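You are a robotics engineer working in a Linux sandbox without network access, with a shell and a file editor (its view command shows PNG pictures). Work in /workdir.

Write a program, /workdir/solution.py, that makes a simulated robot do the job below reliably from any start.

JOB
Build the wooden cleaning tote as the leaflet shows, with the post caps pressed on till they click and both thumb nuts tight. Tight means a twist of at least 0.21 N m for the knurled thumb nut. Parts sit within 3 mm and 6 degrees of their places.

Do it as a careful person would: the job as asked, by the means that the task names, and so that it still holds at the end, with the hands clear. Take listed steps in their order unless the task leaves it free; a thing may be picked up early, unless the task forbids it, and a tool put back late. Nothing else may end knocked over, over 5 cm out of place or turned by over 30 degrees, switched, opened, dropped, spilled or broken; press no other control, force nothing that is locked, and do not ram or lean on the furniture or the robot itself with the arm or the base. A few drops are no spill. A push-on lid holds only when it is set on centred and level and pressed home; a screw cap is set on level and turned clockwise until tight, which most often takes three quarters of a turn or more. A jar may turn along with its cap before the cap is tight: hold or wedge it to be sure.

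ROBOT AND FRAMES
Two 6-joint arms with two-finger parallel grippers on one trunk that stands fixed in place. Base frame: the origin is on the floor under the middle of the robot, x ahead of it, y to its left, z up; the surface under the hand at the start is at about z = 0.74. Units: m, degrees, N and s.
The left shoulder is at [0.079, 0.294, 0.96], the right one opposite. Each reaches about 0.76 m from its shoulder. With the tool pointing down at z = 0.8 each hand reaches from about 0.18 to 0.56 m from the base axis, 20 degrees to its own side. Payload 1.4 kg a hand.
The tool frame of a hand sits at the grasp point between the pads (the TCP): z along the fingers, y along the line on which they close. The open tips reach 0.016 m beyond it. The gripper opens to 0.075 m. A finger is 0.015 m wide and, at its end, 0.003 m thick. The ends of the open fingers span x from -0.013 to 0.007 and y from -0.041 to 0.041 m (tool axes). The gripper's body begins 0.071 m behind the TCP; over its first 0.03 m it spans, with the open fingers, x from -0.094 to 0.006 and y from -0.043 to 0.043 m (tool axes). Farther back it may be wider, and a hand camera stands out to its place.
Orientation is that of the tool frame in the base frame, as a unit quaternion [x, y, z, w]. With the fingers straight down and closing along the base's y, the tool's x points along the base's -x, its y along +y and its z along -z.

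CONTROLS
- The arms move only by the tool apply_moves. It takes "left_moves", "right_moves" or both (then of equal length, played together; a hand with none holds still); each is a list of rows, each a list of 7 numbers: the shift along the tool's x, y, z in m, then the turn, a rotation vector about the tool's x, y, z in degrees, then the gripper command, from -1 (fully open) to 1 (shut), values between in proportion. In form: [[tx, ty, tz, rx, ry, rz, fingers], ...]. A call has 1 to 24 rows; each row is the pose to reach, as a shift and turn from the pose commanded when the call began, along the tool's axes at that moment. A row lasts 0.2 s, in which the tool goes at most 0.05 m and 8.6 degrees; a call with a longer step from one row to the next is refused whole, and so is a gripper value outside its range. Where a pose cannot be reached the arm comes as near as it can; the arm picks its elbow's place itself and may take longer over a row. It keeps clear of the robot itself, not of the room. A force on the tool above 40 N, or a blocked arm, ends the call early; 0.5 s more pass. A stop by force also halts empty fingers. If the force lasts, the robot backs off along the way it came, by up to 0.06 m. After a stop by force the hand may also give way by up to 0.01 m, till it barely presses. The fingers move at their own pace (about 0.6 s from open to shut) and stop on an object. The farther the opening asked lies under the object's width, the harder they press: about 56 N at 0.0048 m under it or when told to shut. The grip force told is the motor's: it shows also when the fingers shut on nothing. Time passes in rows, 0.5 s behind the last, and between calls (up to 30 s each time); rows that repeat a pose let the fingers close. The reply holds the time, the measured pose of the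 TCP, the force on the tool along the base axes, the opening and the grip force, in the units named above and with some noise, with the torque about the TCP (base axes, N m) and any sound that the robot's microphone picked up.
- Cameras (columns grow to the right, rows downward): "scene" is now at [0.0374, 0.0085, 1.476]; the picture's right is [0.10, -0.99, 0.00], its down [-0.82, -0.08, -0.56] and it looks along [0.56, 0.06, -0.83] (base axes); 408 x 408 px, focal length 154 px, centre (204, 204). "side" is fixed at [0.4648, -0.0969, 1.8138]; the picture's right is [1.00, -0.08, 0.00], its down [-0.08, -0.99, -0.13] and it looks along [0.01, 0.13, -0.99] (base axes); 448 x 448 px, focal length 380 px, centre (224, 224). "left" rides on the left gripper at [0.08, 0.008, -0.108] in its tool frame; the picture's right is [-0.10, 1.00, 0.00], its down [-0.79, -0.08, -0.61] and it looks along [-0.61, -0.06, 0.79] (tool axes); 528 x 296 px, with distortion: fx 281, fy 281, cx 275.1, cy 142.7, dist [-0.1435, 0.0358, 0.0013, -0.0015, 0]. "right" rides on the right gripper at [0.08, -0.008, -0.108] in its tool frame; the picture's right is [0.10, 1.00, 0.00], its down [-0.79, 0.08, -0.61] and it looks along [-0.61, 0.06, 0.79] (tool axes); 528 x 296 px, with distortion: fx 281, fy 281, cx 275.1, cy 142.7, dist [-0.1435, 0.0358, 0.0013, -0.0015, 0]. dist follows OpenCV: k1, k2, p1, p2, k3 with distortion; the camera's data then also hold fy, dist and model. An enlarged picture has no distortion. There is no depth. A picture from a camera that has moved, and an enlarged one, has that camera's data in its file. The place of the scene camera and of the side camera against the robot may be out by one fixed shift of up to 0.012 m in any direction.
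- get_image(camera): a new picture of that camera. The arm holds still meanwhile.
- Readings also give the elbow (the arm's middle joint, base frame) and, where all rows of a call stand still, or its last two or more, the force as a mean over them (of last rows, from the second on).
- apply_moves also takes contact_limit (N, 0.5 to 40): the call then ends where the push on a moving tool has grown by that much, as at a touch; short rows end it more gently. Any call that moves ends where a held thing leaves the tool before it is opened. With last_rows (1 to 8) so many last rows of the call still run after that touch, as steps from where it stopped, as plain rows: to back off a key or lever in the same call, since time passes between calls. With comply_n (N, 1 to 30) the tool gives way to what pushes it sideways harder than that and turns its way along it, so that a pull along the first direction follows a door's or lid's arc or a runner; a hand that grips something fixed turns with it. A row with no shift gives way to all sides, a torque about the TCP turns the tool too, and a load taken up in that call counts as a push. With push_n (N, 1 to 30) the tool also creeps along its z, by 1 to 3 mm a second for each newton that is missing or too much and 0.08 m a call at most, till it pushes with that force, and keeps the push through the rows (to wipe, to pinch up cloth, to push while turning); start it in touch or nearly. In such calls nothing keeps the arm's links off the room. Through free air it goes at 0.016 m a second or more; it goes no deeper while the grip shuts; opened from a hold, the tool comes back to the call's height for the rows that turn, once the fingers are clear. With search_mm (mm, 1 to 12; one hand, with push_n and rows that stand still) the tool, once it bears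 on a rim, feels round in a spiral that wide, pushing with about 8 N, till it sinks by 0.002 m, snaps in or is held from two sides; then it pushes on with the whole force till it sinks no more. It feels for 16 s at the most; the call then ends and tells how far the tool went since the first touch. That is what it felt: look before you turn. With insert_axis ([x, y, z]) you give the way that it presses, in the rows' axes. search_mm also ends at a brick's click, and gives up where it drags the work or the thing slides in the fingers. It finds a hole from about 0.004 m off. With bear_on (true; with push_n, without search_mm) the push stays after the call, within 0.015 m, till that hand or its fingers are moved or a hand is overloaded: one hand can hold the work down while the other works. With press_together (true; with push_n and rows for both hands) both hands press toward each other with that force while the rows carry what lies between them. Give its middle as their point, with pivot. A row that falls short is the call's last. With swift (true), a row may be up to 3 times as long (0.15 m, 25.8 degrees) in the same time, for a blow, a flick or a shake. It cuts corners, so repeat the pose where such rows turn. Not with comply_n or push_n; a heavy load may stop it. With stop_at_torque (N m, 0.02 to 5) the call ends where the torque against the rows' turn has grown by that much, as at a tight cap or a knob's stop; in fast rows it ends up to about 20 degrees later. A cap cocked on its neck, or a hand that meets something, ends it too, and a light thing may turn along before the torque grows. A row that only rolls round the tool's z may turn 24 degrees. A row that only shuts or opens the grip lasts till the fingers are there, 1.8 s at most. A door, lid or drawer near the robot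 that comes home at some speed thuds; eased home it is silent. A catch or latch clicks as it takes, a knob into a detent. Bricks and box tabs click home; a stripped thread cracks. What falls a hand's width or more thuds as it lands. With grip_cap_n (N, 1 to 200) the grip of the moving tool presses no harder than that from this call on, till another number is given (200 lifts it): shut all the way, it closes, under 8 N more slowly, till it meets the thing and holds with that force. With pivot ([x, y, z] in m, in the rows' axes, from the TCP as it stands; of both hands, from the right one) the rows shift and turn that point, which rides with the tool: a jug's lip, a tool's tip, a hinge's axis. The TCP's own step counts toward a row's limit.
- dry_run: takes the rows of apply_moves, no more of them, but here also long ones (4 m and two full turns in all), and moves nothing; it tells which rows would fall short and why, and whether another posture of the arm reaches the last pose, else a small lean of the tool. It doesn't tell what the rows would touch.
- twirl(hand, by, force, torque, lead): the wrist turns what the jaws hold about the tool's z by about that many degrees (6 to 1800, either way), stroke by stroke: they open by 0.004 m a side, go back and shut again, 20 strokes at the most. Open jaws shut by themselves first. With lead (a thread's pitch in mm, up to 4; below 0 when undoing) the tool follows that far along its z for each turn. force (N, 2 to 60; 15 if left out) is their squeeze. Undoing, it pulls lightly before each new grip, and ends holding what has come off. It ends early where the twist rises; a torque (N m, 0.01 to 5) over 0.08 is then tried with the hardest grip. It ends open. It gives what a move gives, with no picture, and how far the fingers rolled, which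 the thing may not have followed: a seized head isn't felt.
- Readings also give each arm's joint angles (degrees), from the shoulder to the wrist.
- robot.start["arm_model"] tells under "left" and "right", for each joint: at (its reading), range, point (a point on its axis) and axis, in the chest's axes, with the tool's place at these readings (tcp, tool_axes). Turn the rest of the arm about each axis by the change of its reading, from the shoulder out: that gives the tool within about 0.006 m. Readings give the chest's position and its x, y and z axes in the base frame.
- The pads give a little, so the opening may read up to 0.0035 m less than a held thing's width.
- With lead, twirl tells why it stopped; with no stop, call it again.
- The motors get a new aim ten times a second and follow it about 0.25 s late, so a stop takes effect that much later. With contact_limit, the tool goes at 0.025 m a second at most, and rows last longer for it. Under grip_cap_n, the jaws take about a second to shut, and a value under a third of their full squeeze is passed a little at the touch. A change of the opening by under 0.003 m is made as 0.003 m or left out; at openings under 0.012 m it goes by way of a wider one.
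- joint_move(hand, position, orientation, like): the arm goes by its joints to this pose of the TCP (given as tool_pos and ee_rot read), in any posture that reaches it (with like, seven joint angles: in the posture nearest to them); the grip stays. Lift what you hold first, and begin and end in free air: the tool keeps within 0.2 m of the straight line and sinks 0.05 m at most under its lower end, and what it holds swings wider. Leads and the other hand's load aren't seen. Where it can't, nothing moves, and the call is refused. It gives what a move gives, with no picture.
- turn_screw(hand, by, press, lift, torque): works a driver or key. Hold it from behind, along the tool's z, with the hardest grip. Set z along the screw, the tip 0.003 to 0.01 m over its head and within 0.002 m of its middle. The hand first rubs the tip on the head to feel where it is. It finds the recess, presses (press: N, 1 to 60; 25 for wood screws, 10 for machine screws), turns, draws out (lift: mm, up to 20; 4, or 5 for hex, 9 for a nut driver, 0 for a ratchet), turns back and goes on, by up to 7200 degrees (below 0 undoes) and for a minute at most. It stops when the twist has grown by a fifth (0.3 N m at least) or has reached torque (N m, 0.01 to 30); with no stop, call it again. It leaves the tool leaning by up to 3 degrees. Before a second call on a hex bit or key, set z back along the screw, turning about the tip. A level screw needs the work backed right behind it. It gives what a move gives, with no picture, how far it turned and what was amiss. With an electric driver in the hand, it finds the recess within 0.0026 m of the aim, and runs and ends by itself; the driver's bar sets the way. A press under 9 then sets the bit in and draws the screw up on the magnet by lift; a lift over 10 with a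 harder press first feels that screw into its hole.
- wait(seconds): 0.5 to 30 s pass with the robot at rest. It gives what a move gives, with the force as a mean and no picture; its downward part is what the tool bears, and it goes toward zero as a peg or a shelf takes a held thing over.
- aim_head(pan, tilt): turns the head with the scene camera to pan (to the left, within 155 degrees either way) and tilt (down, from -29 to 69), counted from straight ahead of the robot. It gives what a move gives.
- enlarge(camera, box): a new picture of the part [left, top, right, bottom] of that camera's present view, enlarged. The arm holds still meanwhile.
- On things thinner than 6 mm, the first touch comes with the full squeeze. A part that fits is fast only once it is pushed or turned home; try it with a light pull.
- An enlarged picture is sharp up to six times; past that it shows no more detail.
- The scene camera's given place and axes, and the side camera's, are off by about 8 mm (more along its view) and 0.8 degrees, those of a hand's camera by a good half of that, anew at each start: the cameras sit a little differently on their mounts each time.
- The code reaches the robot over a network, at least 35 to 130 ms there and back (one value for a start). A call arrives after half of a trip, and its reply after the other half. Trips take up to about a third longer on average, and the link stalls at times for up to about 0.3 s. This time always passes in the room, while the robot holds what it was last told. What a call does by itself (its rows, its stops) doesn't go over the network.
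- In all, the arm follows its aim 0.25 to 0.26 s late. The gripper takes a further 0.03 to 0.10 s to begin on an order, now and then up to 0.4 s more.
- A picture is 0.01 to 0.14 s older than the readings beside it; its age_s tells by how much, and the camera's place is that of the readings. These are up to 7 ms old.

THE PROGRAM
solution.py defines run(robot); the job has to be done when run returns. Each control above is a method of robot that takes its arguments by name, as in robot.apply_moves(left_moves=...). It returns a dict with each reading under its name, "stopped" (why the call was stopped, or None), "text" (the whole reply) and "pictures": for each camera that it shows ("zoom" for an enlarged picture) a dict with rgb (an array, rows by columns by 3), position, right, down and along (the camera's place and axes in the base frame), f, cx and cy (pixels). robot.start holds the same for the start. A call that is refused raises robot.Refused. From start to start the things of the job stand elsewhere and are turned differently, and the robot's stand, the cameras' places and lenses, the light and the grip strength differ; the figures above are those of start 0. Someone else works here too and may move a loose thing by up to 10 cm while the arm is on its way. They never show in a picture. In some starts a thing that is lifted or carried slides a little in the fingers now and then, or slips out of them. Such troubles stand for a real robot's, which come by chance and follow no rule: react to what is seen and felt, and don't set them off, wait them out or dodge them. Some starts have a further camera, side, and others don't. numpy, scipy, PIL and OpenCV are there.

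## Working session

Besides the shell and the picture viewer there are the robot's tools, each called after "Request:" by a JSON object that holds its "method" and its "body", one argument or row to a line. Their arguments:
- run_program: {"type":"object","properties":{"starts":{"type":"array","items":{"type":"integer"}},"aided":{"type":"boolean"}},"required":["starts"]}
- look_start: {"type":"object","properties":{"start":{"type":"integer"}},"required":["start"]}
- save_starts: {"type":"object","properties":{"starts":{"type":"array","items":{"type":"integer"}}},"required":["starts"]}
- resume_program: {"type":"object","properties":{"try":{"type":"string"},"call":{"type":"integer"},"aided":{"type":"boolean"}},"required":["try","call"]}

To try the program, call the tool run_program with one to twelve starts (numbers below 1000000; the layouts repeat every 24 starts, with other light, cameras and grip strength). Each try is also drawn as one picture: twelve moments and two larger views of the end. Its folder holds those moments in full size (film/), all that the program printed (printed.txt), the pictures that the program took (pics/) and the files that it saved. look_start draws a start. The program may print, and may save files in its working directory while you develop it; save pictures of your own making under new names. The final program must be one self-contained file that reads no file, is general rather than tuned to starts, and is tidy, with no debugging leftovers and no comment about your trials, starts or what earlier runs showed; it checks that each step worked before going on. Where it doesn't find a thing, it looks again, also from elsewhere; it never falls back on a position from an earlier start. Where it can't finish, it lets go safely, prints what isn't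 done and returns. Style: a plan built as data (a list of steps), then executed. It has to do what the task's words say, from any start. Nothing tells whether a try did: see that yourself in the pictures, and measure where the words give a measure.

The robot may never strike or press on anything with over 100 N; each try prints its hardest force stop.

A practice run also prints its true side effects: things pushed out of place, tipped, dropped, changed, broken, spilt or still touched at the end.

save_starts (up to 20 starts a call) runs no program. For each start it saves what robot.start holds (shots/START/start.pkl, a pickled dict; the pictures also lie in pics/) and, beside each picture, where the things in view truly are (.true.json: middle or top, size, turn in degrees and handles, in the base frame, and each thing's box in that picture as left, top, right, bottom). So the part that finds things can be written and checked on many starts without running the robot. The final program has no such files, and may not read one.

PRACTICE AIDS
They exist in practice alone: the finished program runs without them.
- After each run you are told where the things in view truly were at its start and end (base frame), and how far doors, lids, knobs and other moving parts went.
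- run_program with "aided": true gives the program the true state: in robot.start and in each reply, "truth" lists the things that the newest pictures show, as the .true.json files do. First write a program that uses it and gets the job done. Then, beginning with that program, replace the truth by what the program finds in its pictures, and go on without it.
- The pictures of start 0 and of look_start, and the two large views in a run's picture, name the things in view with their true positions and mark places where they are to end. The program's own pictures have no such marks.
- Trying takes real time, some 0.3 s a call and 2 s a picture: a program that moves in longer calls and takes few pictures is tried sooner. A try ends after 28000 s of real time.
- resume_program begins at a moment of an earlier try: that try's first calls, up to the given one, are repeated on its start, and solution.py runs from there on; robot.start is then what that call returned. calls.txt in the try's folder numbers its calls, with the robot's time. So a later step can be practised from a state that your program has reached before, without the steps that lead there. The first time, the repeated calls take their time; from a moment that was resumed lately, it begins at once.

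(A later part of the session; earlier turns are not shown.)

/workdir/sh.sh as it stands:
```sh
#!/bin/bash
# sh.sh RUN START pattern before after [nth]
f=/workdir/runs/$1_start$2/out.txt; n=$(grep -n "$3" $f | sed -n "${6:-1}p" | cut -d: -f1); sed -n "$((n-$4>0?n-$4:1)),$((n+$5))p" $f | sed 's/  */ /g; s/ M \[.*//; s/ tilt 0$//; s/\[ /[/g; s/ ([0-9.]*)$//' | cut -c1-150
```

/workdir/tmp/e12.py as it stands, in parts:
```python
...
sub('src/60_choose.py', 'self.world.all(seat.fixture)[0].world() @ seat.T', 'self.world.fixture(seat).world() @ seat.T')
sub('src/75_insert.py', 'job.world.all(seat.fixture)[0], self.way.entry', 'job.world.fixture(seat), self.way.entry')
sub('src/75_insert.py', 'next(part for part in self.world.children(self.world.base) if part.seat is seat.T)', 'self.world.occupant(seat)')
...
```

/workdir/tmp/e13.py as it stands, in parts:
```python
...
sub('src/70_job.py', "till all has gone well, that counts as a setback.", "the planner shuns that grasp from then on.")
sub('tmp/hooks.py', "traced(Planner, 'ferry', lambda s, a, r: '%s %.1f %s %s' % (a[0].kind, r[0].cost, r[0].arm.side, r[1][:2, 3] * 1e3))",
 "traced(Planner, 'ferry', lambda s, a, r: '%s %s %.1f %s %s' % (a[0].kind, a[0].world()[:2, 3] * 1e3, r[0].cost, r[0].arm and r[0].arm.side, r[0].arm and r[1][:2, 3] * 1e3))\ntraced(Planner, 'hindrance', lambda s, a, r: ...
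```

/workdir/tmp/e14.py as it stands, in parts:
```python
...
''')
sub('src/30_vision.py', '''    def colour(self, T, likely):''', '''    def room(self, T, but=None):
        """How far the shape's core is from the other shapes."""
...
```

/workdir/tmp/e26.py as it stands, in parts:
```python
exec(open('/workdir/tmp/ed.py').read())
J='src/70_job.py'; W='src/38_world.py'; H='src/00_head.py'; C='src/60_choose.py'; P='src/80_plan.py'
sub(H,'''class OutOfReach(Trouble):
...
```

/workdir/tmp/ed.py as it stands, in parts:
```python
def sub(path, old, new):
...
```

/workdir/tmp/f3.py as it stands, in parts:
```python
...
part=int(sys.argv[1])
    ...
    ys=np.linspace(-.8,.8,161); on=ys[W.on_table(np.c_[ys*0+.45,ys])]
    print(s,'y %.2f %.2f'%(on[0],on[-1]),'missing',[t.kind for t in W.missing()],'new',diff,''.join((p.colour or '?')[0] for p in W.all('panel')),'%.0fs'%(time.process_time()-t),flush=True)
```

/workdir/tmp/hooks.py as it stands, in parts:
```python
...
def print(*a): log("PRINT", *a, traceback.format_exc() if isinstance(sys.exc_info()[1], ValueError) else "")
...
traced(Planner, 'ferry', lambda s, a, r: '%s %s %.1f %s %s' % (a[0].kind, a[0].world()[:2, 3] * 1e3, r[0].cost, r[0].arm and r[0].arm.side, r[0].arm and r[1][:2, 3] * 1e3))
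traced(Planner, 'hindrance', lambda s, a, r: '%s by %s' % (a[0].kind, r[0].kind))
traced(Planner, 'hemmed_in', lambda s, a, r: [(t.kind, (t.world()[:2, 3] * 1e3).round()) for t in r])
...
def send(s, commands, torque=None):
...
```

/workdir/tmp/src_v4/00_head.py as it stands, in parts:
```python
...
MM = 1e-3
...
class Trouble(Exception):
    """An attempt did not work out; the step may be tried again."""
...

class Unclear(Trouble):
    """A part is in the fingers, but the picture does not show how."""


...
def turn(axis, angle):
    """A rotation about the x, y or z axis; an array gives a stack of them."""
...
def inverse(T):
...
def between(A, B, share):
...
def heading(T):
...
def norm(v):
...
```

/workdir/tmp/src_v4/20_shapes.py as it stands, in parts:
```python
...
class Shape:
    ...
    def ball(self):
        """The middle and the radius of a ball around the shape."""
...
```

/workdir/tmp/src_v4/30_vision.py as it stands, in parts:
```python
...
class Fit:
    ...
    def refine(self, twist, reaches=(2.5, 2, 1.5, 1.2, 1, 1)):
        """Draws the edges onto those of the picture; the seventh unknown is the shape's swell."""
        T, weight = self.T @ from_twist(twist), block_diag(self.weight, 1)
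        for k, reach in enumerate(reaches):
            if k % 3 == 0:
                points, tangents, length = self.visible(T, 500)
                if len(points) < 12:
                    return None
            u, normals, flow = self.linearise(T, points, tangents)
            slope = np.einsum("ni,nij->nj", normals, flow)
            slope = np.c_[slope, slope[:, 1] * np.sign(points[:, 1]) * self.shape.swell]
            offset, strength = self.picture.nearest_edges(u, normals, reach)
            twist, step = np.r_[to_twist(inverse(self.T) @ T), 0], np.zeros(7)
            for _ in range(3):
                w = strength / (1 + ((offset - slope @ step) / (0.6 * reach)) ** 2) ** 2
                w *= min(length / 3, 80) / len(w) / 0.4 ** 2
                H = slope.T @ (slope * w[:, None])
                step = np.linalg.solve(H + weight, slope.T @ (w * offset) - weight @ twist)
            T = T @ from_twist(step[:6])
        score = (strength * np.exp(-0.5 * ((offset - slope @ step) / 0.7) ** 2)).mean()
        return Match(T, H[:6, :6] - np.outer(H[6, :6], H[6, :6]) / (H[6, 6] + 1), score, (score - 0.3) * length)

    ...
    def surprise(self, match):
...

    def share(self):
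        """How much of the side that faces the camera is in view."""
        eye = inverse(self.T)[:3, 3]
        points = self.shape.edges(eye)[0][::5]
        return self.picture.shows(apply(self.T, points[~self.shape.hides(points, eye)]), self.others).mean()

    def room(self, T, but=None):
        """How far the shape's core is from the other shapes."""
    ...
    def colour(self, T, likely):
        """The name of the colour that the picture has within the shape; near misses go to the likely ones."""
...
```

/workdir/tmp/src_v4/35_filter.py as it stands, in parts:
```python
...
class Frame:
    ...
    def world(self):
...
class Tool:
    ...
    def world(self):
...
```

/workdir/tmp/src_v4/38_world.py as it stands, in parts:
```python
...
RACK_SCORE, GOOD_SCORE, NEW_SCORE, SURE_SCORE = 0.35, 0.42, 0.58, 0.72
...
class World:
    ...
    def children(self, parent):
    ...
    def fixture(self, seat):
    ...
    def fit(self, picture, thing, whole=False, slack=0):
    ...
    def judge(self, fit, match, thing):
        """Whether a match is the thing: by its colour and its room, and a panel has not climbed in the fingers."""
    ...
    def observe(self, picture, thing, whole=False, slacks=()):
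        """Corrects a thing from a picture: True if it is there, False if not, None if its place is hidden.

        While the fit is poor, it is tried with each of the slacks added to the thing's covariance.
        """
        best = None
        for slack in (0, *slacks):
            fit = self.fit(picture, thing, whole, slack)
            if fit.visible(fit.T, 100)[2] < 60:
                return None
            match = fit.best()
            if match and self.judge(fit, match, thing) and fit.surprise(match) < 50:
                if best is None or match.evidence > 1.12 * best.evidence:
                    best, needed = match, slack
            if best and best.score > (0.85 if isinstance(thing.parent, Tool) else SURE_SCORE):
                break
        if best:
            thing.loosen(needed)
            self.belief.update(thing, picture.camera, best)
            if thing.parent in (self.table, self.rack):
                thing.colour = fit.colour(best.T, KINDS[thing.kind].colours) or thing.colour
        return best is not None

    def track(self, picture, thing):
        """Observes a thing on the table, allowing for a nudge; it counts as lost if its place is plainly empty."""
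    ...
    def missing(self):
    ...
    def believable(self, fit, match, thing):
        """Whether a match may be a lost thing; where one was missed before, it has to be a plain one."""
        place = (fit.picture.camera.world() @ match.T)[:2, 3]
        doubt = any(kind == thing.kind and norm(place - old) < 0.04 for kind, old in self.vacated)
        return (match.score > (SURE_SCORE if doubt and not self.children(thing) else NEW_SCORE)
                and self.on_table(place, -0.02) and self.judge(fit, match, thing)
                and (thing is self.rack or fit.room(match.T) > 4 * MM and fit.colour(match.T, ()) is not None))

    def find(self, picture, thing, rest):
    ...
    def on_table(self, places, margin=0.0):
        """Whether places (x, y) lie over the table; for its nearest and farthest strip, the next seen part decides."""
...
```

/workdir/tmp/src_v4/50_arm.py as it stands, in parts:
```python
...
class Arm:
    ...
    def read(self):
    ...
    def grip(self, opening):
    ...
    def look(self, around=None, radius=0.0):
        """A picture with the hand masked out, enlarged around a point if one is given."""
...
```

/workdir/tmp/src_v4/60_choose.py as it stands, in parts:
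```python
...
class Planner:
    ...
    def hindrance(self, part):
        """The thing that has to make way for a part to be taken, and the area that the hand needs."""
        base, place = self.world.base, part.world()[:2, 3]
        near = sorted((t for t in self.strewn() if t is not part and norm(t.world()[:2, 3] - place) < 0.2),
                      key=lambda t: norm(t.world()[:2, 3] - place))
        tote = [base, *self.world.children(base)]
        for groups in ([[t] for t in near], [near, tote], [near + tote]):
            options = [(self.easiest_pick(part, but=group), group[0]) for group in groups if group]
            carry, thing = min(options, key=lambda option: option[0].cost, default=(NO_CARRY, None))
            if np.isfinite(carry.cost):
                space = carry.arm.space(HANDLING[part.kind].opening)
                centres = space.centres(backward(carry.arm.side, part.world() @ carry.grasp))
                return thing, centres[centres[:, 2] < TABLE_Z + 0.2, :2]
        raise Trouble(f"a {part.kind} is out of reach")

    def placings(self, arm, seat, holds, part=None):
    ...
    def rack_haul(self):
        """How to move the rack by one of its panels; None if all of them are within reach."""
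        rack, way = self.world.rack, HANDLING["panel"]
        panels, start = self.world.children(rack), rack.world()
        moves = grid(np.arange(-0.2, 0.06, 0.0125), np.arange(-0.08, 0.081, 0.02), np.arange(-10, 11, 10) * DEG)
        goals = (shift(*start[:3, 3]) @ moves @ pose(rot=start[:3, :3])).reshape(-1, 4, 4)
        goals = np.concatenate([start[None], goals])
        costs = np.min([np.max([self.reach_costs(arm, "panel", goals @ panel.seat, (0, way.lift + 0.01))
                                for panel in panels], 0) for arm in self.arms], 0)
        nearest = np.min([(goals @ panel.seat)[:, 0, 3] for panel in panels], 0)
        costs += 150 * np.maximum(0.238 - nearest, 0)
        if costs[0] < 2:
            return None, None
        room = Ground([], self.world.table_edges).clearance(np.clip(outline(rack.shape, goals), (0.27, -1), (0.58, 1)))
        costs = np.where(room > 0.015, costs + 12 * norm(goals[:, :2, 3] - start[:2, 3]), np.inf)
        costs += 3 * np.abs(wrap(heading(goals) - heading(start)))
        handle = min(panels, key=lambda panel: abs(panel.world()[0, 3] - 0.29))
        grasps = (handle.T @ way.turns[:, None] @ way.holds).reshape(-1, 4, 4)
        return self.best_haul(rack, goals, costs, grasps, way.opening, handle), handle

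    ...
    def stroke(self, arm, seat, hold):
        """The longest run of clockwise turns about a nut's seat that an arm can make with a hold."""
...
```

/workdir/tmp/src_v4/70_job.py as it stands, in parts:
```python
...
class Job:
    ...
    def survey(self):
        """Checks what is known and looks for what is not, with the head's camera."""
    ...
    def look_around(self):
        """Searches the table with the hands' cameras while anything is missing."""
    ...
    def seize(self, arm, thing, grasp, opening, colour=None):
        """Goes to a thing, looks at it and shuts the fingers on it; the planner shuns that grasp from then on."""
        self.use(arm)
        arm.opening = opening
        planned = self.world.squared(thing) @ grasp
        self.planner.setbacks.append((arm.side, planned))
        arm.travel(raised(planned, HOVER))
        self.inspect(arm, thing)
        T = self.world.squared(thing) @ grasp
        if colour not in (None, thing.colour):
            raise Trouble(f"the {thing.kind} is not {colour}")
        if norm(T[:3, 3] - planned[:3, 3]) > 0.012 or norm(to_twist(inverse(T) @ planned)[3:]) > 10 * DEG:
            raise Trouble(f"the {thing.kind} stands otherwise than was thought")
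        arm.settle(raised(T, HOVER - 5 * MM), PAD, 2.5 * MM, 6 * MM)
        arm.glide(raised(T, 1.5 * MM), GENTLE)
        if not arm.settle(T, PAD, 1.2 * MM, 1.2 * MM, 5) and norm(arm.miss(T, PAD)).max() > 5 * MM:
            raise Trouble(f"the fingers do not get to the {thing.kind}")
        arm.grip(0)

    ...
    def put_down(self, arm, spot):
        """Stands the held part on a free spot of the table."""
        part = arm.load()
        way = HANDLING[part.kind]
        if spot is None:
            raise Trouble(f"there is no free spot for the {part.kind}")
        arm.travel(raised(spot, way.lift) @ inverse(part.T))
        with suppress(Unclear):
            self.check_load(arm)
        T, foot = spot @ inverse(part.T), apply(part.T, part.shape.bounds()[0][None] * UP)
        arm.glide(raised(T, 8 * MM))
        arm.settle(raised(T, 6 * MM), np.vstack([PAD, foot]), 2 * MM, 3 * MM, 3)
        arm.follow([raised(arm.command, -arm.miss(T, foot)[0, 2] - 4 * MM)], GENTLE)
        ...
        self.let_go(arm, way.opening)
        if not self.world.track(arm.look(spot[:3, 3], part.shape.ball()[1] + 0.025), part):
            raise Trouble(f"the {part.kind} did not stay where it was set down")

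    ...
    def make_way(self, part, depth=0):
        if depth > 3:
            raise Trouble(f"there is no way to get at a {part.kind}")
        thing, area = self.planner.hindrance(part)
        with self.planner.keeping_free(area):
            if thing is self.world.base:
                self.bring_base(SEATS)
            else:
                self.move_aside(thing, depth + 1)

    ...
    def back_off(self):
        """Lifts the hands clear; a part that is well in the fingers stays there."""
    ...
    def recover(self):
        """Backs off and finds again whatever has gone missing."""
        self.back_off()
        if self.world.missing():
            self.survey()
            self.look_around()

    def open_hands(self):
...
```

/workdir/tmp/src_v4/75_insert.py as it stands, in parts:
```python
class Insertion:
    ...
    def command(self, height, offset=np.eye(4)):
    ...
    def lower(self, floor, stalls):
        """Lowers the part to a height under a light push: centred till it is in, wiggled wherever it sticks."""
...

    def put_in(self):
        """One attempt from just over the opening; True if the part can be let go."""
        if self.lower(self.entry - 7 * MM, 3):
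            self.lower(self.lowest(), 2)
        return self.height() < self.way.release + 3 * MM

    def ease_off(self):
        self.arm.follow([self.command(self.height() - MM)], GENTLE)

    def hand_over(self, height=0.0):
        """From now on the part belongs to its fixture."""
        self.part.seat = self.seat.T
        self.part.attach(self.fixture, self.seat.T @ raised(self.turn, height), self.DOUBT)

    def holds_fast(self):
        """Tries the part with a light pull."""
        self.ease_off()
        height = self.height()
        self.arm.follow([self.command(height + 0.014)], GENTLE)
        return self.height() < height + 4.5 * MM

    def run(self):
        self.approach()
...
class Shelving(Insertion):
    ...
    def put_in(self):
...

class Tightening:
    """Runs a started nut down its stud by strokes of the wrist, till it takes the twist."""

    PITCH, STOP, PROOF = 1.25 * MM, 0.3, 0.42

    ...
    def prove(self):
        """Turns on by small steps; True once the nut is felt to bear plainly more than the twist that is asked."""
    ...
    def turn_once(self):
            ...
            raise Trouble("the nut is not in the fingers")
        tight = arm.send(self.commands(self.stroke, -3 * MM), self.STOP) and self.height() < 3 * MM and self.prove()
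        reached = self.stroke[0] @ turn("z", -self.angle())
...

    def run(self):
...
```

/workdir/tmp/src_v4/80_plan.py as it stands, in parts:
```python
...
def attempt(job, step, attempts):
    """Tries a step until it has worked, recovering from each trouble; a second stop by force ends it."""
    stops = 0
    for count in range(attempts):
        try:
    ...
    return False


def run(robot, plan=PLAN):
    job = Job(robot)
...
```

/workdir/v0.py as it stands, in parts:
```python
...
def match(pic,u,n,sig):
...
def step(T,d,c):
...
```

```bash
cd /workdir && ./sh.sh 026 24 "does not go in" 40 22 | grep -v "route\|settle"; echo -----; ./sh.sh 026 31 "does not go in" 36 18 | grep -v "route\|settle"
```

```text
[462 709] .1 [0.1 -1.2 84.6 0.1 -0.7 84.9] lag [-0.9 -0.4 -4.1] F [-9.3 2.9 -1.5]
[463 710] .1 [-1.5 -1.2 84.7 -1.5 -1.2 85.2] lag [-1.5 0.9 -5.4] F [2.5 -0.8 1. ]
[464 711] .1 [0.2 -0.2 82.3 0.2 -0.2 82.6] lag [-1.5 0.2 -4.2] F [-8.7 2.8 -2.9]
[465 711] see panel None
[465 711] see#175 base True s0.72 e955 su1 tier0/1 brown d [1.5 -0.3 -0.4 0.1 0. 0.3] 
[466 712] .1 [-0.8 0.7 81.6 -0.8 1.1 81.1] lag [-0.7 0.9 -5.7] F [-0.9 0.8 0.1]
[467 713] .1 [-0.6 -0.7 81.6 -0.6 -0.9 81.5] lag [-1.4 1.3 -7.6] F [2.9 -2.8 1.9]
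[468 714] .1 [-0.2 0.6 78.7 -0.2 0.5 78.8] lag [-0.8 1.3 -6.7] F [0.5 -1.1 0.2]
[469 714] .1 [-0.2 0.9 77.7 -0.2 0.8 77.5] lag [-0.3 1.5 -5.6] F [-4.7 0.8 -1.8]
[470 715] .1 [-0.2 0.8 77.9 -0.2 0.7 77.9] lag [0.2 1.6 -4.8] F [-1.9 0.2 0.1]
[471 716] .1 [-0.2 0.6 77.5 -0.2 0.8 77.5] lag [0.5 1.7 -3.6] F [-1.8 -0.4 -0.4]
[472 718] .4 [0. 0.7 72.9 0. 0.7 73. ] lag [0.7 1.2 -7.1] F [0.8 -0.6 2. ]
[473 719] .4 [-0.4 0.7 69.6 -0.4 0.9 69.8] lag [0.6 1.5 -8.3] F [-0.3 -0.7 0.5]
[474 723] .16 [-2.7 1.7 62.6 -2.7 2.1 63.3] lag [1.3 3.5 -4.8] F [8.8 -3.7 1.3]
[474 723] lower panel True 63.0
[475 724] .4 [-2.1 1.4 61.3 -2.1 1.2 62.1] lag [0.6 3. -18.3] F [4.6 -1.6 7.8]
[476 728] .16 [-2.3 0.8 61. -2.3 1.4 61.8] lag [0.9 3. -11. ] F [4.6 -2.9 3.9]
[477 732] .16 [-2.9 1.4 59.5 -2.9 1.7 60.1] lag [1.1 3.7 -9.9] F [-5. 2. 3.]
[477 732] lower panel False 59.8
[478 734] .9 [-0.1 2.4 77.3 -0.1 2.9 77.5] lag [1.6 1.2 2.7] F [-0.7 -0.6 -2.4]
[479 734] see panel None
[479 734] see#177 base True s0.72 e1068 su0 tier0/3 wood d [0.1 -0. -0.1 0. 0.1 0.1] 
[480 736] .1 [-0.4 1. 80.4 -0.4 1. 80.6] lag [1.9 1.4 0.9] F [0.6 -1. -1.7]
[481 737] .1 [-0.5 0.8 80.7 -0.5 0.9 81.1] lag [2.3 1.5 -0.6] F [7. -3.6 -0.5]
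[482 738] .1 [-0.7 1. 80.2 -0.7 1. 80.4] lag [2.9 2. -1.5] F [-3.5 1. -0.7]
[483 739] .1 [-0.4 0.8 80.3 -0.4 0.9 80.5] lag [3.3 2.1 -2.6] F [-0.3 -0.8 -0.6]
[484 740] .1 [-0.4 0.6 80.1 -0.4 0.7 80.2] lag [3.7 2.3 -3.3] F [1. -1.3 -0.8]
[485 741] .1 [-0.1 0.3 80. -0.1 0.4 80.1] lag [3.9 2.4 -4.1] F [0.4 -1. 0.6]
[486 742] .4 [-0.3 0.2 74.5 -0.3 0. 74.7] lag [3.9 2.2 -6.5] F [0.1 -0.4 1.1]
[487 744] .4 [-0.7 -0.1 71.5 -0.7 -0.4 71.9] lag [3.6 2.3 -8.9] F [-0.1 -0.2 2.1]
[488 747] .16 [-1. 0.5 63.2 -1. 0.6 63.2] lag [3.9 2.9 -3.6] F [2.4 -2.2 0.4]
[488 747] lower panel True 63.2
[489 749] .4 [-3. 0.2 60.4 -3. 0.3 61.1] lag [4. 4.6 -17.6] F [3.8 -2.8 7.7]
[490 752] .16 [-3.2 -0.2 59.4 -3.2 -0.1 59.8] lag [4.1 4.9 -10.6] F [2.4 -1.6 3.9]
[491 756] .16 [-3.2 -0.3 58.3 -3.2 0.2 58.8] lag [4.1 4.8 -10.6] F [1.6 -3. 3.5]
[491 756] lower panel False 58.5
[492 759] .9 [-0.9 -0.3 77.2 -0.9 -0.2 77.1] lag [3.3 2.6 2.9] F [0.2 0. -3.1]
[492 759] PRINT put in the white side panel 4: the panel does not go in 
[493 761] recover missing []
[495 770] .34 [1.9 1.2 96.5 1.9 1.2 96.9] lag [0.5 -1.1 -1.6] F [-2.4 -0.3 -1.2]
[495 770] swing l p[489. 362. 906.] q[3. 32. 81. 61. -28. -71.]
[496 770] see#178 panel True s0.82 e199 su2 tier0/2 white d [-0.5 0. -0.5 0.1 0.2 -0. ] 
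[496 770] see#179 rack True s0.81 e843 su1 tier0/1 None d [1. 0.5 -0.2 -0.1 -0.2 0. ] 
[497 773] .10 [1.1 -0.2 64.7 1.1 0.2 64.9] lag [-0.2 -0.9 -4.9] F [0.1 -0.8 0.8]
[498 774] .1 [1. -0.1 61.4 1. 0.5 61.5] lag [-0.1 -1.6 -5. ] F [1.1 1.1 0.2]
[499 776] .8 [1.3 -1. 32.5 1.3 -0.9 32.6] lag [-1.2 -0.9 -0.6] F [1.2 0.1 0.3]
[500 777] .1 [-0. -0.6 32.1 -0. -0.6 32.2] lag [-1.3 -0.5 -0.5] F [7.4 0.9 0. ]
[501 777] see#180 panel True s0.79 e187 su0 tier0/2 white d [-0.1 -0. -0.1 0. 0.1 0. ] 
[501 777] see#181 rack True s0.72 e1685 su2 tier0/1 None d [-1.5 -1. 0.1 0. 0. -0.3] 
[502 779] .1 [1.4 1.1 25.6 1.4 1.5 25.5] lag [-0.7 -1.8 -0.1] F [0. 0.2 0.6]
[503 780] .1 [-0.4 0.8 24.7 -0.4 1. 24.6] lag [-0. -1.3 -0.4] F [-0.6 0.6 0.5]
[504 781] .1 [-1.1 1.3 22.5 -1.1 1. 22.2] lag [0.9 -0.7 1.3] F [-7.6 1.7 0.7]
[505 781] .1 [-0.8 1.3 22.6 -0.8 1.3 22.3] lag [1.7 -0.6 2.3] F [-3.6 0.4 0. ]
[506 782] .1 [0.9 -0.8 22.8 0.9 -0.9 23. ] lag [0.4 -1.2 3.2] F [-7. 1. -0.2]
[507 783] .1 [-0.2 -1.2 23.3 -0.2 -1.7 23.5] lag [-0.5 -0.4 3.6] F [2.1 0. -1. ]
[508 785] .4 [-0.2 -0.5 19.5 -0.2 -1.1 19.8] lag [-0.7 0.1 -0.6] F [0.6 -0.3 1.9]
-----
[835 1221] see#318 base True s0.71 e924 su3 tier0/3 brown d [3.2 -1.9 0.7 0. -0.5 -0.2] 
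[836 1221] see#319 bar True s0.74 e220 su7 tier1/3 brown d [1.5 -0.4 -2.8 -0.1 -1.4 0. ] 
[836 1221] see#320 base True s0.70 e919 su1 tier0/3 brown d [-0.2 -0.4 0.1 0. -0.1 -0. ] 
[837 1225] .3 [-1.2 45.8 40.7 -1.2 45.5 40. ] lag [1. -0.5 0.7] F [-4.7 2.9 -2.9]
[838 1226] .1 [-0.6 44.6 40.7 -0.6 44.3 40.3] lag [1.4 0.2 1.1] F [4. -1.4 1.2]
[839 1229] .12 [-1.2 1.6 34. -1.2 0.9 34.2] lag [1. -1.7 -1.1] F [-0.7 1.7 -1.1]
[840 1229] .1 [-0.4 -0.9 33.2 -0.4 -0.7 33.2] lag [1.1 -0.6 -1. ] F [-6.7 4.5 -3.2]
[841 1229] see#321 bar True s0.79 e247 su3 tier1/3 brown d [-0.9 0.3 2.8 0.1 1.7 -0. ] 
[841 1229] see#322 base True s0.71 e828 su1 tier0/3 brown d [0.6 -0.9 0. -0. 0.1 0.1] 
[842 1232] .1 [0.7 -0.9 30.8 0.6 -0.9 28.9] lag [0.1 0.5 -0.1] F [7.9 -3.5 2.1]
[843 1232] .1 [-0.3 -0.8 28.2 -0.3 -0.8 27.8] lag [0.5 1.1 1.1] F [8.8 -3.4 2.4]
[844 1233] .1 [-0.6 -0.5 28.2 -0.6 -0.5 27.3] lag [0.9 1.3 2.2] F [1.5 -0.3 0.4]
[845 1234] .1 [-0. -0.1 29. -0. -0.1 28.8] lag [0.8 1.2 1.9] F [2.4 -0.4 0. ]
[846 1235] .4 [-0.4 0.2 22. -0.4 0.2 22.3] lag [1.1 1.1 0.6] F [4.1 -1.7 1.5]
[847 1237] .4 [0. -0. 20.7 0. 0.2 21.7] lag [1. 1.2 -5.2] F [2.6 -0.5 3.6]
[848 1241] .16 [0.2 0.9 20.2 0.2 0.9 21.9] lag [0.9 0.4 -5.9] F [3.2 -1. 4.1]
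[849 1244] .16 [0.1 0.1 20.1 0.1 -0.4 22.1] lag [1.2 1.4 -6.2] F [9.9 -2.2 6. ]
[850 1248] .16 [1. 1.3 20.3 1. 0.8 21.8] lag [0.1 0.3 -6. ] F [0.4 -2.2 3.2]
[850 1248] lower bar False 21.0
[851 1250] .7 [1.1 1.4 35.7 1.1 1.2 36.8] lag [-0.4 0. -0.4] F [-7.3 2.4 -3.9]
[852 1250] see#323 bar True s0.77 e237 su1 tier0/3 brown d [-0.1 0.1 0.2 0. 0.1 0. ] 
[852 1250] see#324 base True s0.72 e721 su0 tier0/3 brown d [-1.6 0.3 -0. 0. 0.2 0.3] 
[853 1252] .1 [-0.7 0.1 31.5 -0.7 -0. 32. ] lag [0.5 0.1 -1.3] F [2. -1. 1.3]
[854 1253] .1 [-0.3 -0.7 30.7 -0.3 -1. 31.2] lag [0.8 0.9 -2.6] F [-3. 1.8 -0.9]
[855 1254] .1 [-0.5 -0.1 28.7 -0.5 -0. 28.3] lag [1.1 0.9 -1.5] F [-1.6 1.6 -1.4]
[856 1255] .4 [-0. -0.2 22.1 -0.1 -0.1 21.7] lag [0.9 1.2 -2.9] F [0.3 0.2 0.8]
[857 1256] .4 [0.3 -0. 21.1 0.3 0.3 21.4] lag [0.6 0.9 -8.9] F [3. -2.1 6.5]
[858 1260] .16 [0.2 -1.1 20.6 0.2 -0.7 21.4] lag [0.8 1.8 -9.4] F [1.2 -0.9 5.7]
[859 1264] .16 [-0. -0.3 20.8 -0.1 -0.4 21.3] lag [1.1 1.2 -9.6] F [-5. 2.3 3. ]
[860 1268] .16 [0.2 0.3 21. 0.2 0.4 21.3] lag [0.8 0.6 -9.7] F [2.9 -2.3 4.3]
[860 1268] lower bar False 21.2
[861 1270] .7 [0.4 -0.1 33.5 0.4 0. 33.5] lag [0.5 0.9 -1.1] F [-1.8 1. -1.2]
[861 1270] PRINT put in the handle bar: the bar does not go in 
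[862 1272] recover missing []
[863 1273] .4 [-1.3 43.9 49.1 -1.3 43.5 46.9] lag [1. 1.4 2.2] F [1.6 -2.3 1.3]
[863 1273] swing l p[350. 164. 972.] q[-22. 22. 81. 78. 1. -19.]
[864 1273] see#325 base True s0.70 e941 su0 tier0/3 brown d [-0.6 0.2 0.2 -0.1 -0.2 -0.1] 
[865 1273] see#326 bar True s0.86 e282 su17 tier1/2 brown d [-1.3 0.6 2.3 0.3 0.8 -0.3] 
[865 1273] see#327 base True s0.68 e960 su0 tier0/3 brown d [0.1 -0.2 0.2 -0. 0. -0. ] 
[866 1276] .3 [0.2 44.2 41.5 0.2 45.4 41.8] lag [-0.2 0.2 -0.6] F [6.7 -3. 2. ]
[867 1280] .12 [-1.7 3. 34.1 -1.7 2.5 34.9] lag [1.6 -3. -1.5] F [-4.6 2.9 -1.5]
[868 1280] .1 [0.8 0.5 33. 0.8 -0.2 33.8] lag [0.5 -2.4 -1.5] F [-6.4 3.3 -2.9]
[869 1280] see#328 bar True s0.78 e242 su12 tier1/3 brown d [0.9 -0.5 -2. -0.2 -1.1 0.4] 
[869 1280] see#329 base True s0.71 e684 su2 tier0/3 brown d [1.8 -0.4 -0.3 0. 0.1 -0.1] 
[870 1283] .1 [0.7 0.5 29.4 0.7 0.6 30.2] lag [0.3 -2.6 -1.7] F [-6. 3.9 -2.8]
[871 1284] .1 [1.3 0.1 29. 1.3 0.1 30. ] lag [-0.7 -2.5 -2.1] F [-0.9 1. -0.7]
[872 1284] .1 [1.1 0.8 29.6 1.1 1. 29.9] lag [-1.5 -3.3 -2.7] F [3.6 -2.8 0.8]
[873 1285] .1 [-0.7 -0.4 29.1 -0.7 -0.4 28.4] lag [-0.6 -2.7 -2.2] F [2.9 -0.1 0.2]
```

```bash
cd /workdir && ./sh.sh 026 65 "base cannot be made out" 6 46 | cut -c1-200; ./sh.sh 026 65 "end of its reach" 1 0 ; grep -m1 "out of reach" runs/026_start65/out.txt | cut -c1-600
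```

```text
[952 1414] route room 40 mid 38 24 via [33 27 65 58 -4 -36 36 33 59 65 -9 -78]
[953 1420] .23 [0.2 -0.7 41.1] lag [-0.7 0.3 -6.6] F [2.4 2.5 0.8]
[953 1420] swing r p[295. 46. 984.] q[58. 31. 62. 83. -14. -88.]
[954 1420] see#354 base True s0.45 e13 su9 tier2/3 None d [106.9 -117.1 1.1 0.4 0.3 4.2] 
[955 1420] see#355 nut True s0.80 e171 su1 tier0/3 yellow d [-0.2 -0. 0.2 0. -0.1 0. ] 
[955 1420] see base None
[955 1420] PRINT screw on the thumb nut 1: the base cannot be made out 
[956 1422] recover missing []
[956 1422] ferry nut [294.3 48.4] 0.3 right [310. 40.]
[956 1422] route room 40 mid 40 40 via [55 35 70 69 -10 -61 55 36 82 51 -5 -34]
[958 1429] PRINT screw on the thumb nut 1: something holds the hand back 
[959 1432] recover missing []
[959 1432] ferry nut [335.3 66.8] 0.3 right [310. 65.]
[959 1432] route room 40 mid 32 37 via [54 34 75 52 0 -7 55 38 81 44 0 -5]
[960 1435] swing r p[310. 66. 811.] q[58. 38. 92. 33. -1. -3.]
[961 1435] see#357 nut True s0.64 e216 su4 tier2/3 yellow d [-1.2 0.1 0.4 1.2 15.8 -0.5] 
[963 1439] REPLY apply_moves stopped in row 2 (right hand): the force on the tool passed its limit at 50 N (the readings are from after the stop); the
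[963 1439] PRINT screw on the thumb nut 1: the arm was stopped in row 2 (right hand): the force on the tool passed its limit at 50 N (the readings are
[964 1442] recover missing []
[964 1442] ferry nut [336.1 98.2] 0.3 right [310. 90.]
[964 1442] route room 40 mid 40 40 via [56 25 95 24 0 -4 57 30 100 18 0 -4]
[965 1445] swing r p[311. 90. 826.] q[60. 29. 106. 10. 0. -2.]
[966 1445] see#358 nut True s0.64 e217 su1 tier0/3 yellow d [-0.2 -0.1 0.1 0. -0. -0.1] 
[968 1449] REPLY apply_moves stopped in row 2 (right hand): the force on the tool passed its limit at 48 N (the readings are from after the stop); the
[968 1449] PRINT screw on the thumb nut 1: the arm was stopped in row 2 (right hand): the force on the tool passed its limit at 48 N (the readings are
[968 1449] STEP lift the hands real 2436 cpu 213
[969 1452] STEP put away the held part real 2444 cpu 213
[969 1452] ferry nut [314.1 88.9] 0.0 right [310. 90.]
[969 1452] route room 40 mid 40 40 via [58 26 91 32 1 -3 58 30 98 22 1 -3]
[970 1455] swing r p[311. 92. 827.] q[60. 29. 106. 11. 1. -1.]
[971 1455] see#359 nut True s0.66 e226 su0 tier0/3 yellow d [-0.1 -0. 0.1 -0. 0. -0. ] 
[972 1458] REPLY apply_moves stopped in row 7 (right hand): the force on the tool passed its limit at 41 N (the readings are from after the stop); the
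[972 1458] PRINT put away the held part: the arm was stopped in row 7 (right hand): the force on the tool passed its limit at 41 N (the readings are f
[973 1462] recover missing []
[973 1462] ferry nut [312.6 91. ] 0.0 right [310. 90.]
[973 1462] route room 40 mid 40 40 via [58 27 90 33 1 -3 58 30 97 22 0 -3]
[974 1465] swing r p[311. 93. 828.] q[60. 29. 106. 10. 0. -2.]
[975 1465] see#360 nut True s0.66 e228 su0 tier0/3 yellow d [-0.1 -0. 0. -0. -0. 0. ] 
[976 1467] REPLY apply_moves stopped in row 7 (right hand): the force on the tool passed its limit at 43 N (the readings are from after the stop); the
[976 1467] PRINT put away the held part: the arm was stopped in row 7 (right hand): the force on the tool passed its limit at 43 N (the readings are f
[976 1467] STEP set down the held part real 2475 cpu 216
[976 1467] ferry nut [311.6 92.7] 0.0 right [310. 90.]
[976 1467] route room 40 mid 40 40 via [58 32 103 14 1 -3 58 33 104 13 0 -3]
[977 1469] swing r p[312. 93. 828.] q[60. 29. 107. 9. 0. -2.]
[978 1469] see#361 nut True s0.66 e227 su0 tier0/3 yellow d [0. -0. -0. -0. 0. 0.] 
[979 1472] REPLY apply_moves stopped in row 7 (right hand): the force on the tool passed its limit at 45 N (the readings are from after the stop); the
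[979 1472] PRINT set down the held part: the arm was stopped in row 7 (right hand): the force on the tool passed its limit at 45 N (the readings are f
[980 1475] recover missing []
[980 1475] ferry nut [311.7 90.5] 0.0 right [310. 90.]
[980 1475] route room 40 mid 40 40 via [58 26 91 32 1 -3 58 30 97 22 0 -3]
[981 1478] swing r p[309. 92. 827.] q[60. 29. 106. 11. 0. -1.]
[982 1478] see#362 nut True s0.65 e219 su0 tier0/3 yellow d [-0.1 0. 0. -0. 0. 0. ] 
[983 1481] REPLY apply_moves stopped in row 7 (right hand): the force on the tool passed its limit at 44 N (the readings are from after the stop); the
[876 1305] REPLY apply_moves None ['right hand out of reach, approached as far as the arm can: row 4 (row 4: joint 4 at its end (1 is at the shoulder)
[876 1305] PRINT screw on the thumb nut 1: the arm is at the end of its reach 
[ 876 1305] REPLY apply_moves None ['right hand out of reach, approached as far as the arm can: row 4 (row 4: joint 4 at its end (1 is at the shoulder); short by 0.004 m and 0.0 degrees)']
```

```bash
cd /workdir && cat runs/02[3-6]_start*/out.txt | grep -E "see#[0-9]+ (base|rack) True" | awk '{for(i=1;i<=NF;i++) if($i ~ /^e-?[0-9]+$/){e=substr($i,2)+0; if(e<130) print}}' | tr -s ' ' | cut -c1-110; echo; cat runs/02[3-6]_start*/out.txt | grep -cE "see#[0-9]+ (base|rack) True"; echo; cat runs/02[3-6]_start*/out.txt | grep -E "see#[0-9]+ (post|cap|nut|bar|panel) True" | awk '{for(i=1;i<=NF;i++) if($i ~ /^e-?[0-9]+$/){e=substr($i,2)+0; if(e<25) print}}' | tr -s ' ' | cut -c1-110 | head -20
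```

```text
[ 366 568] see#159 base True s0.51 e57 su1 tier0/3 wood d [-0.7 -0.1 0.2 0. 0. -0. ] 
[ 689 1335] see#247 rack True s0.48 e31 su3 tier0/1 None d [-24.5 11.3 -1.3 0.1 -0.3 -14.4] 
[ 97 191] see#60 base True s0.84 e124 su2 tier0/1 wood d [ 0.2 -0.6 -0.4 -0.1 0. -0.1] 
[ 245 387] see#123 rack True s0.59 e110 su1 tier1/3 None d [ 0.5 -4.9 -0. 0.1 -0. -0.5] 
[ 500 775] see#178 rack True s0.66 e42 su0 tier0/1 None d [-1.1 -0.1 -0.6 -0. -0. 0.7] 
[ 191 295] see#83 base True s0.84 e67 su6 tier0/1 None d [-0.3 5.3 0. 0.1 0.1 0.5] err [-12.7 3. 2.9] tilt 0
[ 52 116] see#34 base True s0.82 e125 su1 tier0/1 None d [ 0.2 0.3 -0.6 0.1 -0.1 -0. ] err [ 6.6 8.8 -0.6] til
[ 115 208] see#60 base True s0.79 e118 su6 tier0/1 wood d [ 0.2 -0.9 -1.2 -0.1 0.1 -0.2] err [10.8 -8.4 0.4] t
[ 642 962] see#261 base True s0.79 e119 su5 tier0/1 blue d [-1.9 0.6 -0. -0. -0.1 -0.3] err [11.4 -9. 1.2] til
[ 154 253] see#67 base True s0.52 e119 su29 tier0/3 None d [ 1.7 9.3 -3.5 -1.1 0.6 2.2] 
[ 177 299] see#77 base True s0.67 e99 su4 tier1/3 None d [12.5 0.9 1.5 -0.3 -0.5 -3.3] 
[ 155 242] see#80 base True s0.79 e98 su5 tier0/1 None d [-4. -1.1 1.5 0.3 0.7 0.2] 
[ 156 242] see#82 base True s0.82 e122 su1 tier0/1 None d [-0.5 -0.9 0.4 -0. 0.1 0.1] 
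[ 332 498] see#142 base True s0.61 e68 su1 tier0/3 wood d [ 0.3 -0.5 -0.1 0. 0.1 -0.1] 
[ 219 323] see#92 base True s0.73 e89 su5 tier0/1 None d [-3.8 0.8 2.4 0.6 0.7 0.1] 
[ 220 323] see#94 base True s0.75 e95 su1 tier0/1 None d [-0.2 -0.6 -0. 0. -0.1 0.1] 
[ 125 225] see#62 base True s0.68 e119 su9 tier0/3 wood d [ 0.2 -0.1 -2.4 -0.3 -0. 0. ] 
[ 489 706] see#185 base True s0.60 e98 su4 tier0/3 wood d [-3.9 2.1 -1. 0.1 0.3 0.4] 
[ 520 746] see#199 base True s0.53 e49 su6 tier0/3 wood d [-0.4 -0.3 -1.2 0.2 0.2 -0.3] 
[ 51 117] see#32 base True s0.81 e91 su9 tier0/1 None d [ 2.1 -1.9 -1.6 -0.2 -0.3 0. ] 
[ 312 602] see#161 base True s0.83 e115 su12 tier0/1 wood d [-1.3 -4.5 -0.1 -0.2 0. 0.4] 
[ 954 1420] see#354 base True s0.45 e13 su9 tier2/3 None d [ 106.9 -117.1 1.1 0.4 0.3 4.2] 

4039

[ 430 659] see#186 panel True s0.61 e24 su0 tier0/2 white d [-0. 0.1 0.1 -0. -0. 0. ] 
[ 242 387] see#99 cap True s0.75 e24 su7 tier0/1 None d [-1.5 -2.1 0.3 -0.1 0. -0.2] 
[ 131 212] see#64 cap True s0.88 e21 su4 tier1/2 None d [-13.8 -4.6 -0. 0. 0.1 0.1] 
```

```bash
cd /workdir && cat > tmp/e27.py <<'EOF'
exec(open('/workdir/tmp/ed.py').read())
J='src/70_job.py'; W='src/38_world.py'; H='src/00_head.py'; C='src/60_choose.py'; P='src/80_plan.py'; I='src/75_insert.py'
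sub(H,'''class Unclear(Trouble):''','''class Misjudged(Trouble):
    """A closer look calls for a new plan; nothing has been touched."""


class Unclear(Trouble):''')
sub(W,'''        return (match.score > (SURE_SCORE if doubt and not self.children(thing) else NEW_SCORE)
                and self.on_table(place, -0.02) and self.judge(fit, match, thing)
                and (thing is self.rack or fit.room(match.T) > 4 * MM and fit.colour(match.T, ()) is not None))
''','''        plain = not len(thing.shape.core) or (fit.room(match.T) > 4 * MM and fit.colour(match.T, ()) is not None)
        return (match.score > (SURE_SCORE if doubt and not self.children(thing) else NEW_SCORE)
                and plain and self.on_table(place, -0.02) and self.judge(fit, match, thing))
''')
sub(W,'''            if match and self.judge(fit, match, thing) and fit.surprise(match) < 50:
''','''            if match and self.judge(fit, match, thing) and fit.plausible(match):
''')
sub('src/30_vision.py','''    def share(self):''','''    def plausible(self, match):
        """Whether a match is near enough, and has the more evidence the farther off it is."""
        return self.surprise(match) < 50 and match.evidence > 2 * norm(match.T[:3, 3] - self.T[:3, 3]) / MM

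    def share(self):''')
sub(W,'''                return None
            self.vacated.append((thing.kind, thing.world()[:2, 3]))
            thing.parent = None
        return seen
''','''                return None
            self.forget(thing)
        return seen

    def forget(self, thing):
        self.vacated.append((thing.kind, thing.world()[:2, 3]))
        thing.parent = None
''')
sub(C,'''        """The thing that has to make way for a part to be taken, and the area that the hand needs."""''',
'''        """The thing that has to make way for a part to be taken, if any helps, and the area that the hand needs."""''')
sub(C,'''        raise Trouble(f"a {part.kind} is out of reach")
''','''        return None, None
''')
sub(J,'''        if depth > 3:
            raise Trouble(f"there is no way to get at a {part.kind}")
        thing, area = self.planner.hindrance(part)
''','''        thing, area = self.planner.hindrance(part)
        if thing is None or depth > 3:
            self.world.forget(part)
            raise Trouble(f"there is no way to get at a {part.kind}")
''')
sub(J,'''            raise Trouble(f"the {thing.kind} is not {colour}")''','''            raise Misjudged(f"the {thing.kind} is not {colour}")''')
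sub(J,'''            raise Trouble(f"the {thing.kind} stands otherwise than was thought")''','''            raise Misjudged(f"the {thing.kind} stands otherwise than was thought")''')
sub(J,'''        if not self.world.track(arm.look(spot[:3, 3], part.shape.ball()[1] + 0.025), part):
''','''        if self.world.track(arm.look(spot[:3, 3], part.shape.ball()[1] + 0.025), part) is False:
''')
sub(J,'''        """Backs off and finds again whatever has gone missing."""
        self.back_off()
        if self.world.missing():
            self.survey()
            self.look_around()
''','''        """Backs off, checks the whole table and finds again whatever has gone missing."""
        self.back_off()
        self.survey()
        self.look_around()
''')
between(P,'''    stops = 0
''','''def run(robot''','''    troubles = []
    while len(troubles) < attempts and sum(isinstance(trouble, Blocked) for trouble in troubles) < 2:
        try:
            if troubles and not isinstance(troubles[-1], Misjudged):
                job.recover()
            step.skill(job, *step.arguments)
            return True
        except (Trouble, ValueError, job.robot.Refused) as trouble:
            print(f"{step.name}: {trouble}")
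            troubles.append(trouble)
    return False


''')
between(I,'''    def put_in(self):
        self.lower(self.entry - 2.7 * MM, 2)''','''class Tightening:''','''    def put_in(self):
        """Where the arm's reach ends midway, the nut may have caught its thread and is not lifted."""
        self.lower(self.entry - 2.7 * MM, 2)
        height, first = self.height(), self.turn
        with suppress(OutOfReach):
            self.arm.send([self.command(height - 6 * MM, T) for T in self.stroke])
            self.turn = self.stroke[-1] @ first
            if self.height() > self.entry - 1.2 * MM and not self.holds_fast():
                self.turn = first
                self.arm.send([self.command(height + 0.01, T) for T in self.stroke[::-1]])
                return False
        self.turn = turn("z", heading(inverse(self.fixture.world() @ self.seat.T) @ self.part.world()))
        return True

    def finish(self):
        with suppress(OutOfReach):
            self.ease_off()
        self.hand_over(self.height())
        self.arm.grip(self.way.opening)


''')
sub(I,'and self.height() < 3 * MM and self.prove()','and self.height() < 5 * MM and self.prove()')
sub('tmp/hooks.py',"'%s by %s' % (a[0].kind, r[0].kind)","'%s by %s' % (a[0].kind, r[0] and r[0].kind)")
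sub('tmp/reh.py',"'%s by %s' % (a[0].kind, r[0].kind)","'%s by %s' % (a[0].kind, r[0] and r[0].kind)")
EOF
python3 tmp/e27.py && ./build.sh tmp/hooks.py && sed -i 's/\[t.kind for t in W.missing()\],/[t.kind for t in W.things if t.parent is None],/' tmp/f3.py && (OMP_NUM_THREADS=1 timeout 560 python3 tmp/f3.py 0 > tmp/r1.txt 2>&1 &  OMP_NUM_THREADS=1 timeout 560 python3 tmp/f3.py 1 > tmp/r2.txt 2>&1; wait); cat tmp/r1.txt tmp/r2.txt | sort -n | cut -c1-170
```

```text
built 2643
0 y -0.47 0.69 missing [] new [('base', array([560., 208.])), ('leaflet', array([ 623., -140.]))] wbywwbw 30s
1 y -0.49 0.69 missing [] new [('base', array([483.,  87.])), ('leaflet', array([ 591., -127.])), ('rack', array([523., 402.]))] wbwwybw 30s
2 y -0.61 0.58 missing [] new [] wbwwybw 28s
3 y -0.59 0.58 missing [] new [('leaflet', array([ 602., -294.]))] wbwwybw 31s
4 y -0.62 0.57 missing [] new [] wbwwybw 31s
5 y -0.47 0.69 missing [] new [('base', array([418., 160.])), ('leaflet', array([ 544., -127.])), ('rack', array([380., 369.])), ('bar', array([244., 153.]))] wbwwybw 34s
6 y -0.51 0.65 missing [] new [('base', array([411.,  76.])), ('leaflet', array([ 536., -146.])), ('rack', array([403., 352.]))] wbywwbw 30s
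7 y -0.51 0.69 missing [] new [('base', array([514.,  51.])), ('leaflet', array([ 646., -136.]))] wbwwybw 25s
8 y -0.48 0.69 missing [] new [('leaflet', array([ 592., -192.]))] wbwwybw 25s
9 y -0.46 0.69 missing [] new [('base', array([388., 195.])), ('leaflet', array([ 494., -133.])), ('rack', array([283., 436.])), ('bar', array([237., 323.]))] wbwwybw 27s
10 y -0.46 0.69 missing [] new [] wbywwbw 29s
11 y -0.62 0.54 missing [] new [('base', array([458.,  45.])), ('leaflet', array([ 497., -285.])), ('rack', array([415., 264.])), ('bar', array([208., -79.])), ('post', a
12 y -0.58 0.61 missing [] new [] wbwwybw 28s
13 y -0.45 0.69 missing [] new [] wbywwbw 30s
14 y -0.52 0.68 missing [] new [('base', array([485., 113.])), ('leaflet', array([ 605., -175.])), ('rack', array([486., 380.]))] wbwwybw 30s
15 y -0.62 0.56 missing [] new [('leaflet', array([ 552., -283.])), ('rack', array([312., 286.]))] wbywwbw 33s
16 y -0.52 0.64 missing [] new [('base', array([497.,  44.])), ('leaflet', array([ 652., -188.])), ('rack', array([548., 274.]))] wbwwybw 32s
17 y -0.55 0.63 missing [] new [('leaflet', array([ 598., -247.]))] wbwwybw 34s
18 y -0.46 0.69 missing [] new [('base', array([494., 190.])), ('leaflet', array([ 631., -128.])), ('post', array([ 531., -227.])), ('post', array([ 530., -319.])), ('cap
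19 y -0.60 0.59 missing [] new [('base', array([667.,  56.])), ('leaflet', array([ 657., -323.])), ('post', array([ 509., -280.])), ('post', array([ 412., -395.])), ('pos
20 y -0.59 0.60 missing [] new [('leaflet', array([ 544., -258.]))] wbwwybw 31s
21 y -0.52 0.68 missing [] new [('base', array([516.,  85.])), ('leaflet', array([ 707., -187.]))] wbwwybw 27s
22 y -0.52 0.64 missing [] new [('leaflet', array([ 602., -165.]))] wbwwybw 29s
23 y -0.49 0.68 missing [] new [('base', array([467., 128.])), ('leaflet', array([ 596., -168.])), ('rack', array([367., 368.])), ('post', array([492., -56.])), ('post', 
24 y -0.48 0.69 missing [] new [('base', array([553., 207.])), ('leaflet', array([ 626., -139.])), ('rack', array([446., 404.])), ('bar', array([356.,  67.])), ('post', a
25 y -0.48 0.69 missing [] new [('base', array([489.,  96.])), ('leaflet', array([ 597., -118.]))] wbwwybw 30s
26 y -0.60 0.58 missing [] new [('leaflet', array([ 599., -287.]))] wbywwbw 33s
27 y -0.61 0.58 missing [] new [('leaflet', array([ 600., -304.])), ('rack', array([463., 281.])), ('post', array([ 481., -501.]))] wbywwbw 31s
28 y -0.62 0.55 missing [] new [] wbwwybw 28s
29 y -0.46 0.69 missing [] new [('base', array([407., 163.])), ('leaflet', array([ 538., -123.])), ('rack', array([367., 371.])), ('post', array([ 363., -318.])), ('post'
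30 y -0.51 0.69 missing [] new [('base', array([410.,  76.])), ('leaflet', array([ 537., -144.])), ('post', array([ 481., -202.])), ('nut', array([ 344., -441.])), ('cap'
31 y -0.54 0.67 missing [] new [('base', array([512.,  34.])), ('leaflet', array([ 644., -153.]))] wbwwybw 32s
32 y -0.50 0.66 missing [] new [('leaflet', array([ 598., -218.])), ('rack', array([423., 375.]))] wbwwybw 34s
36 y -0.56 0.66 missing [] new [] wbwwybw 31s
```

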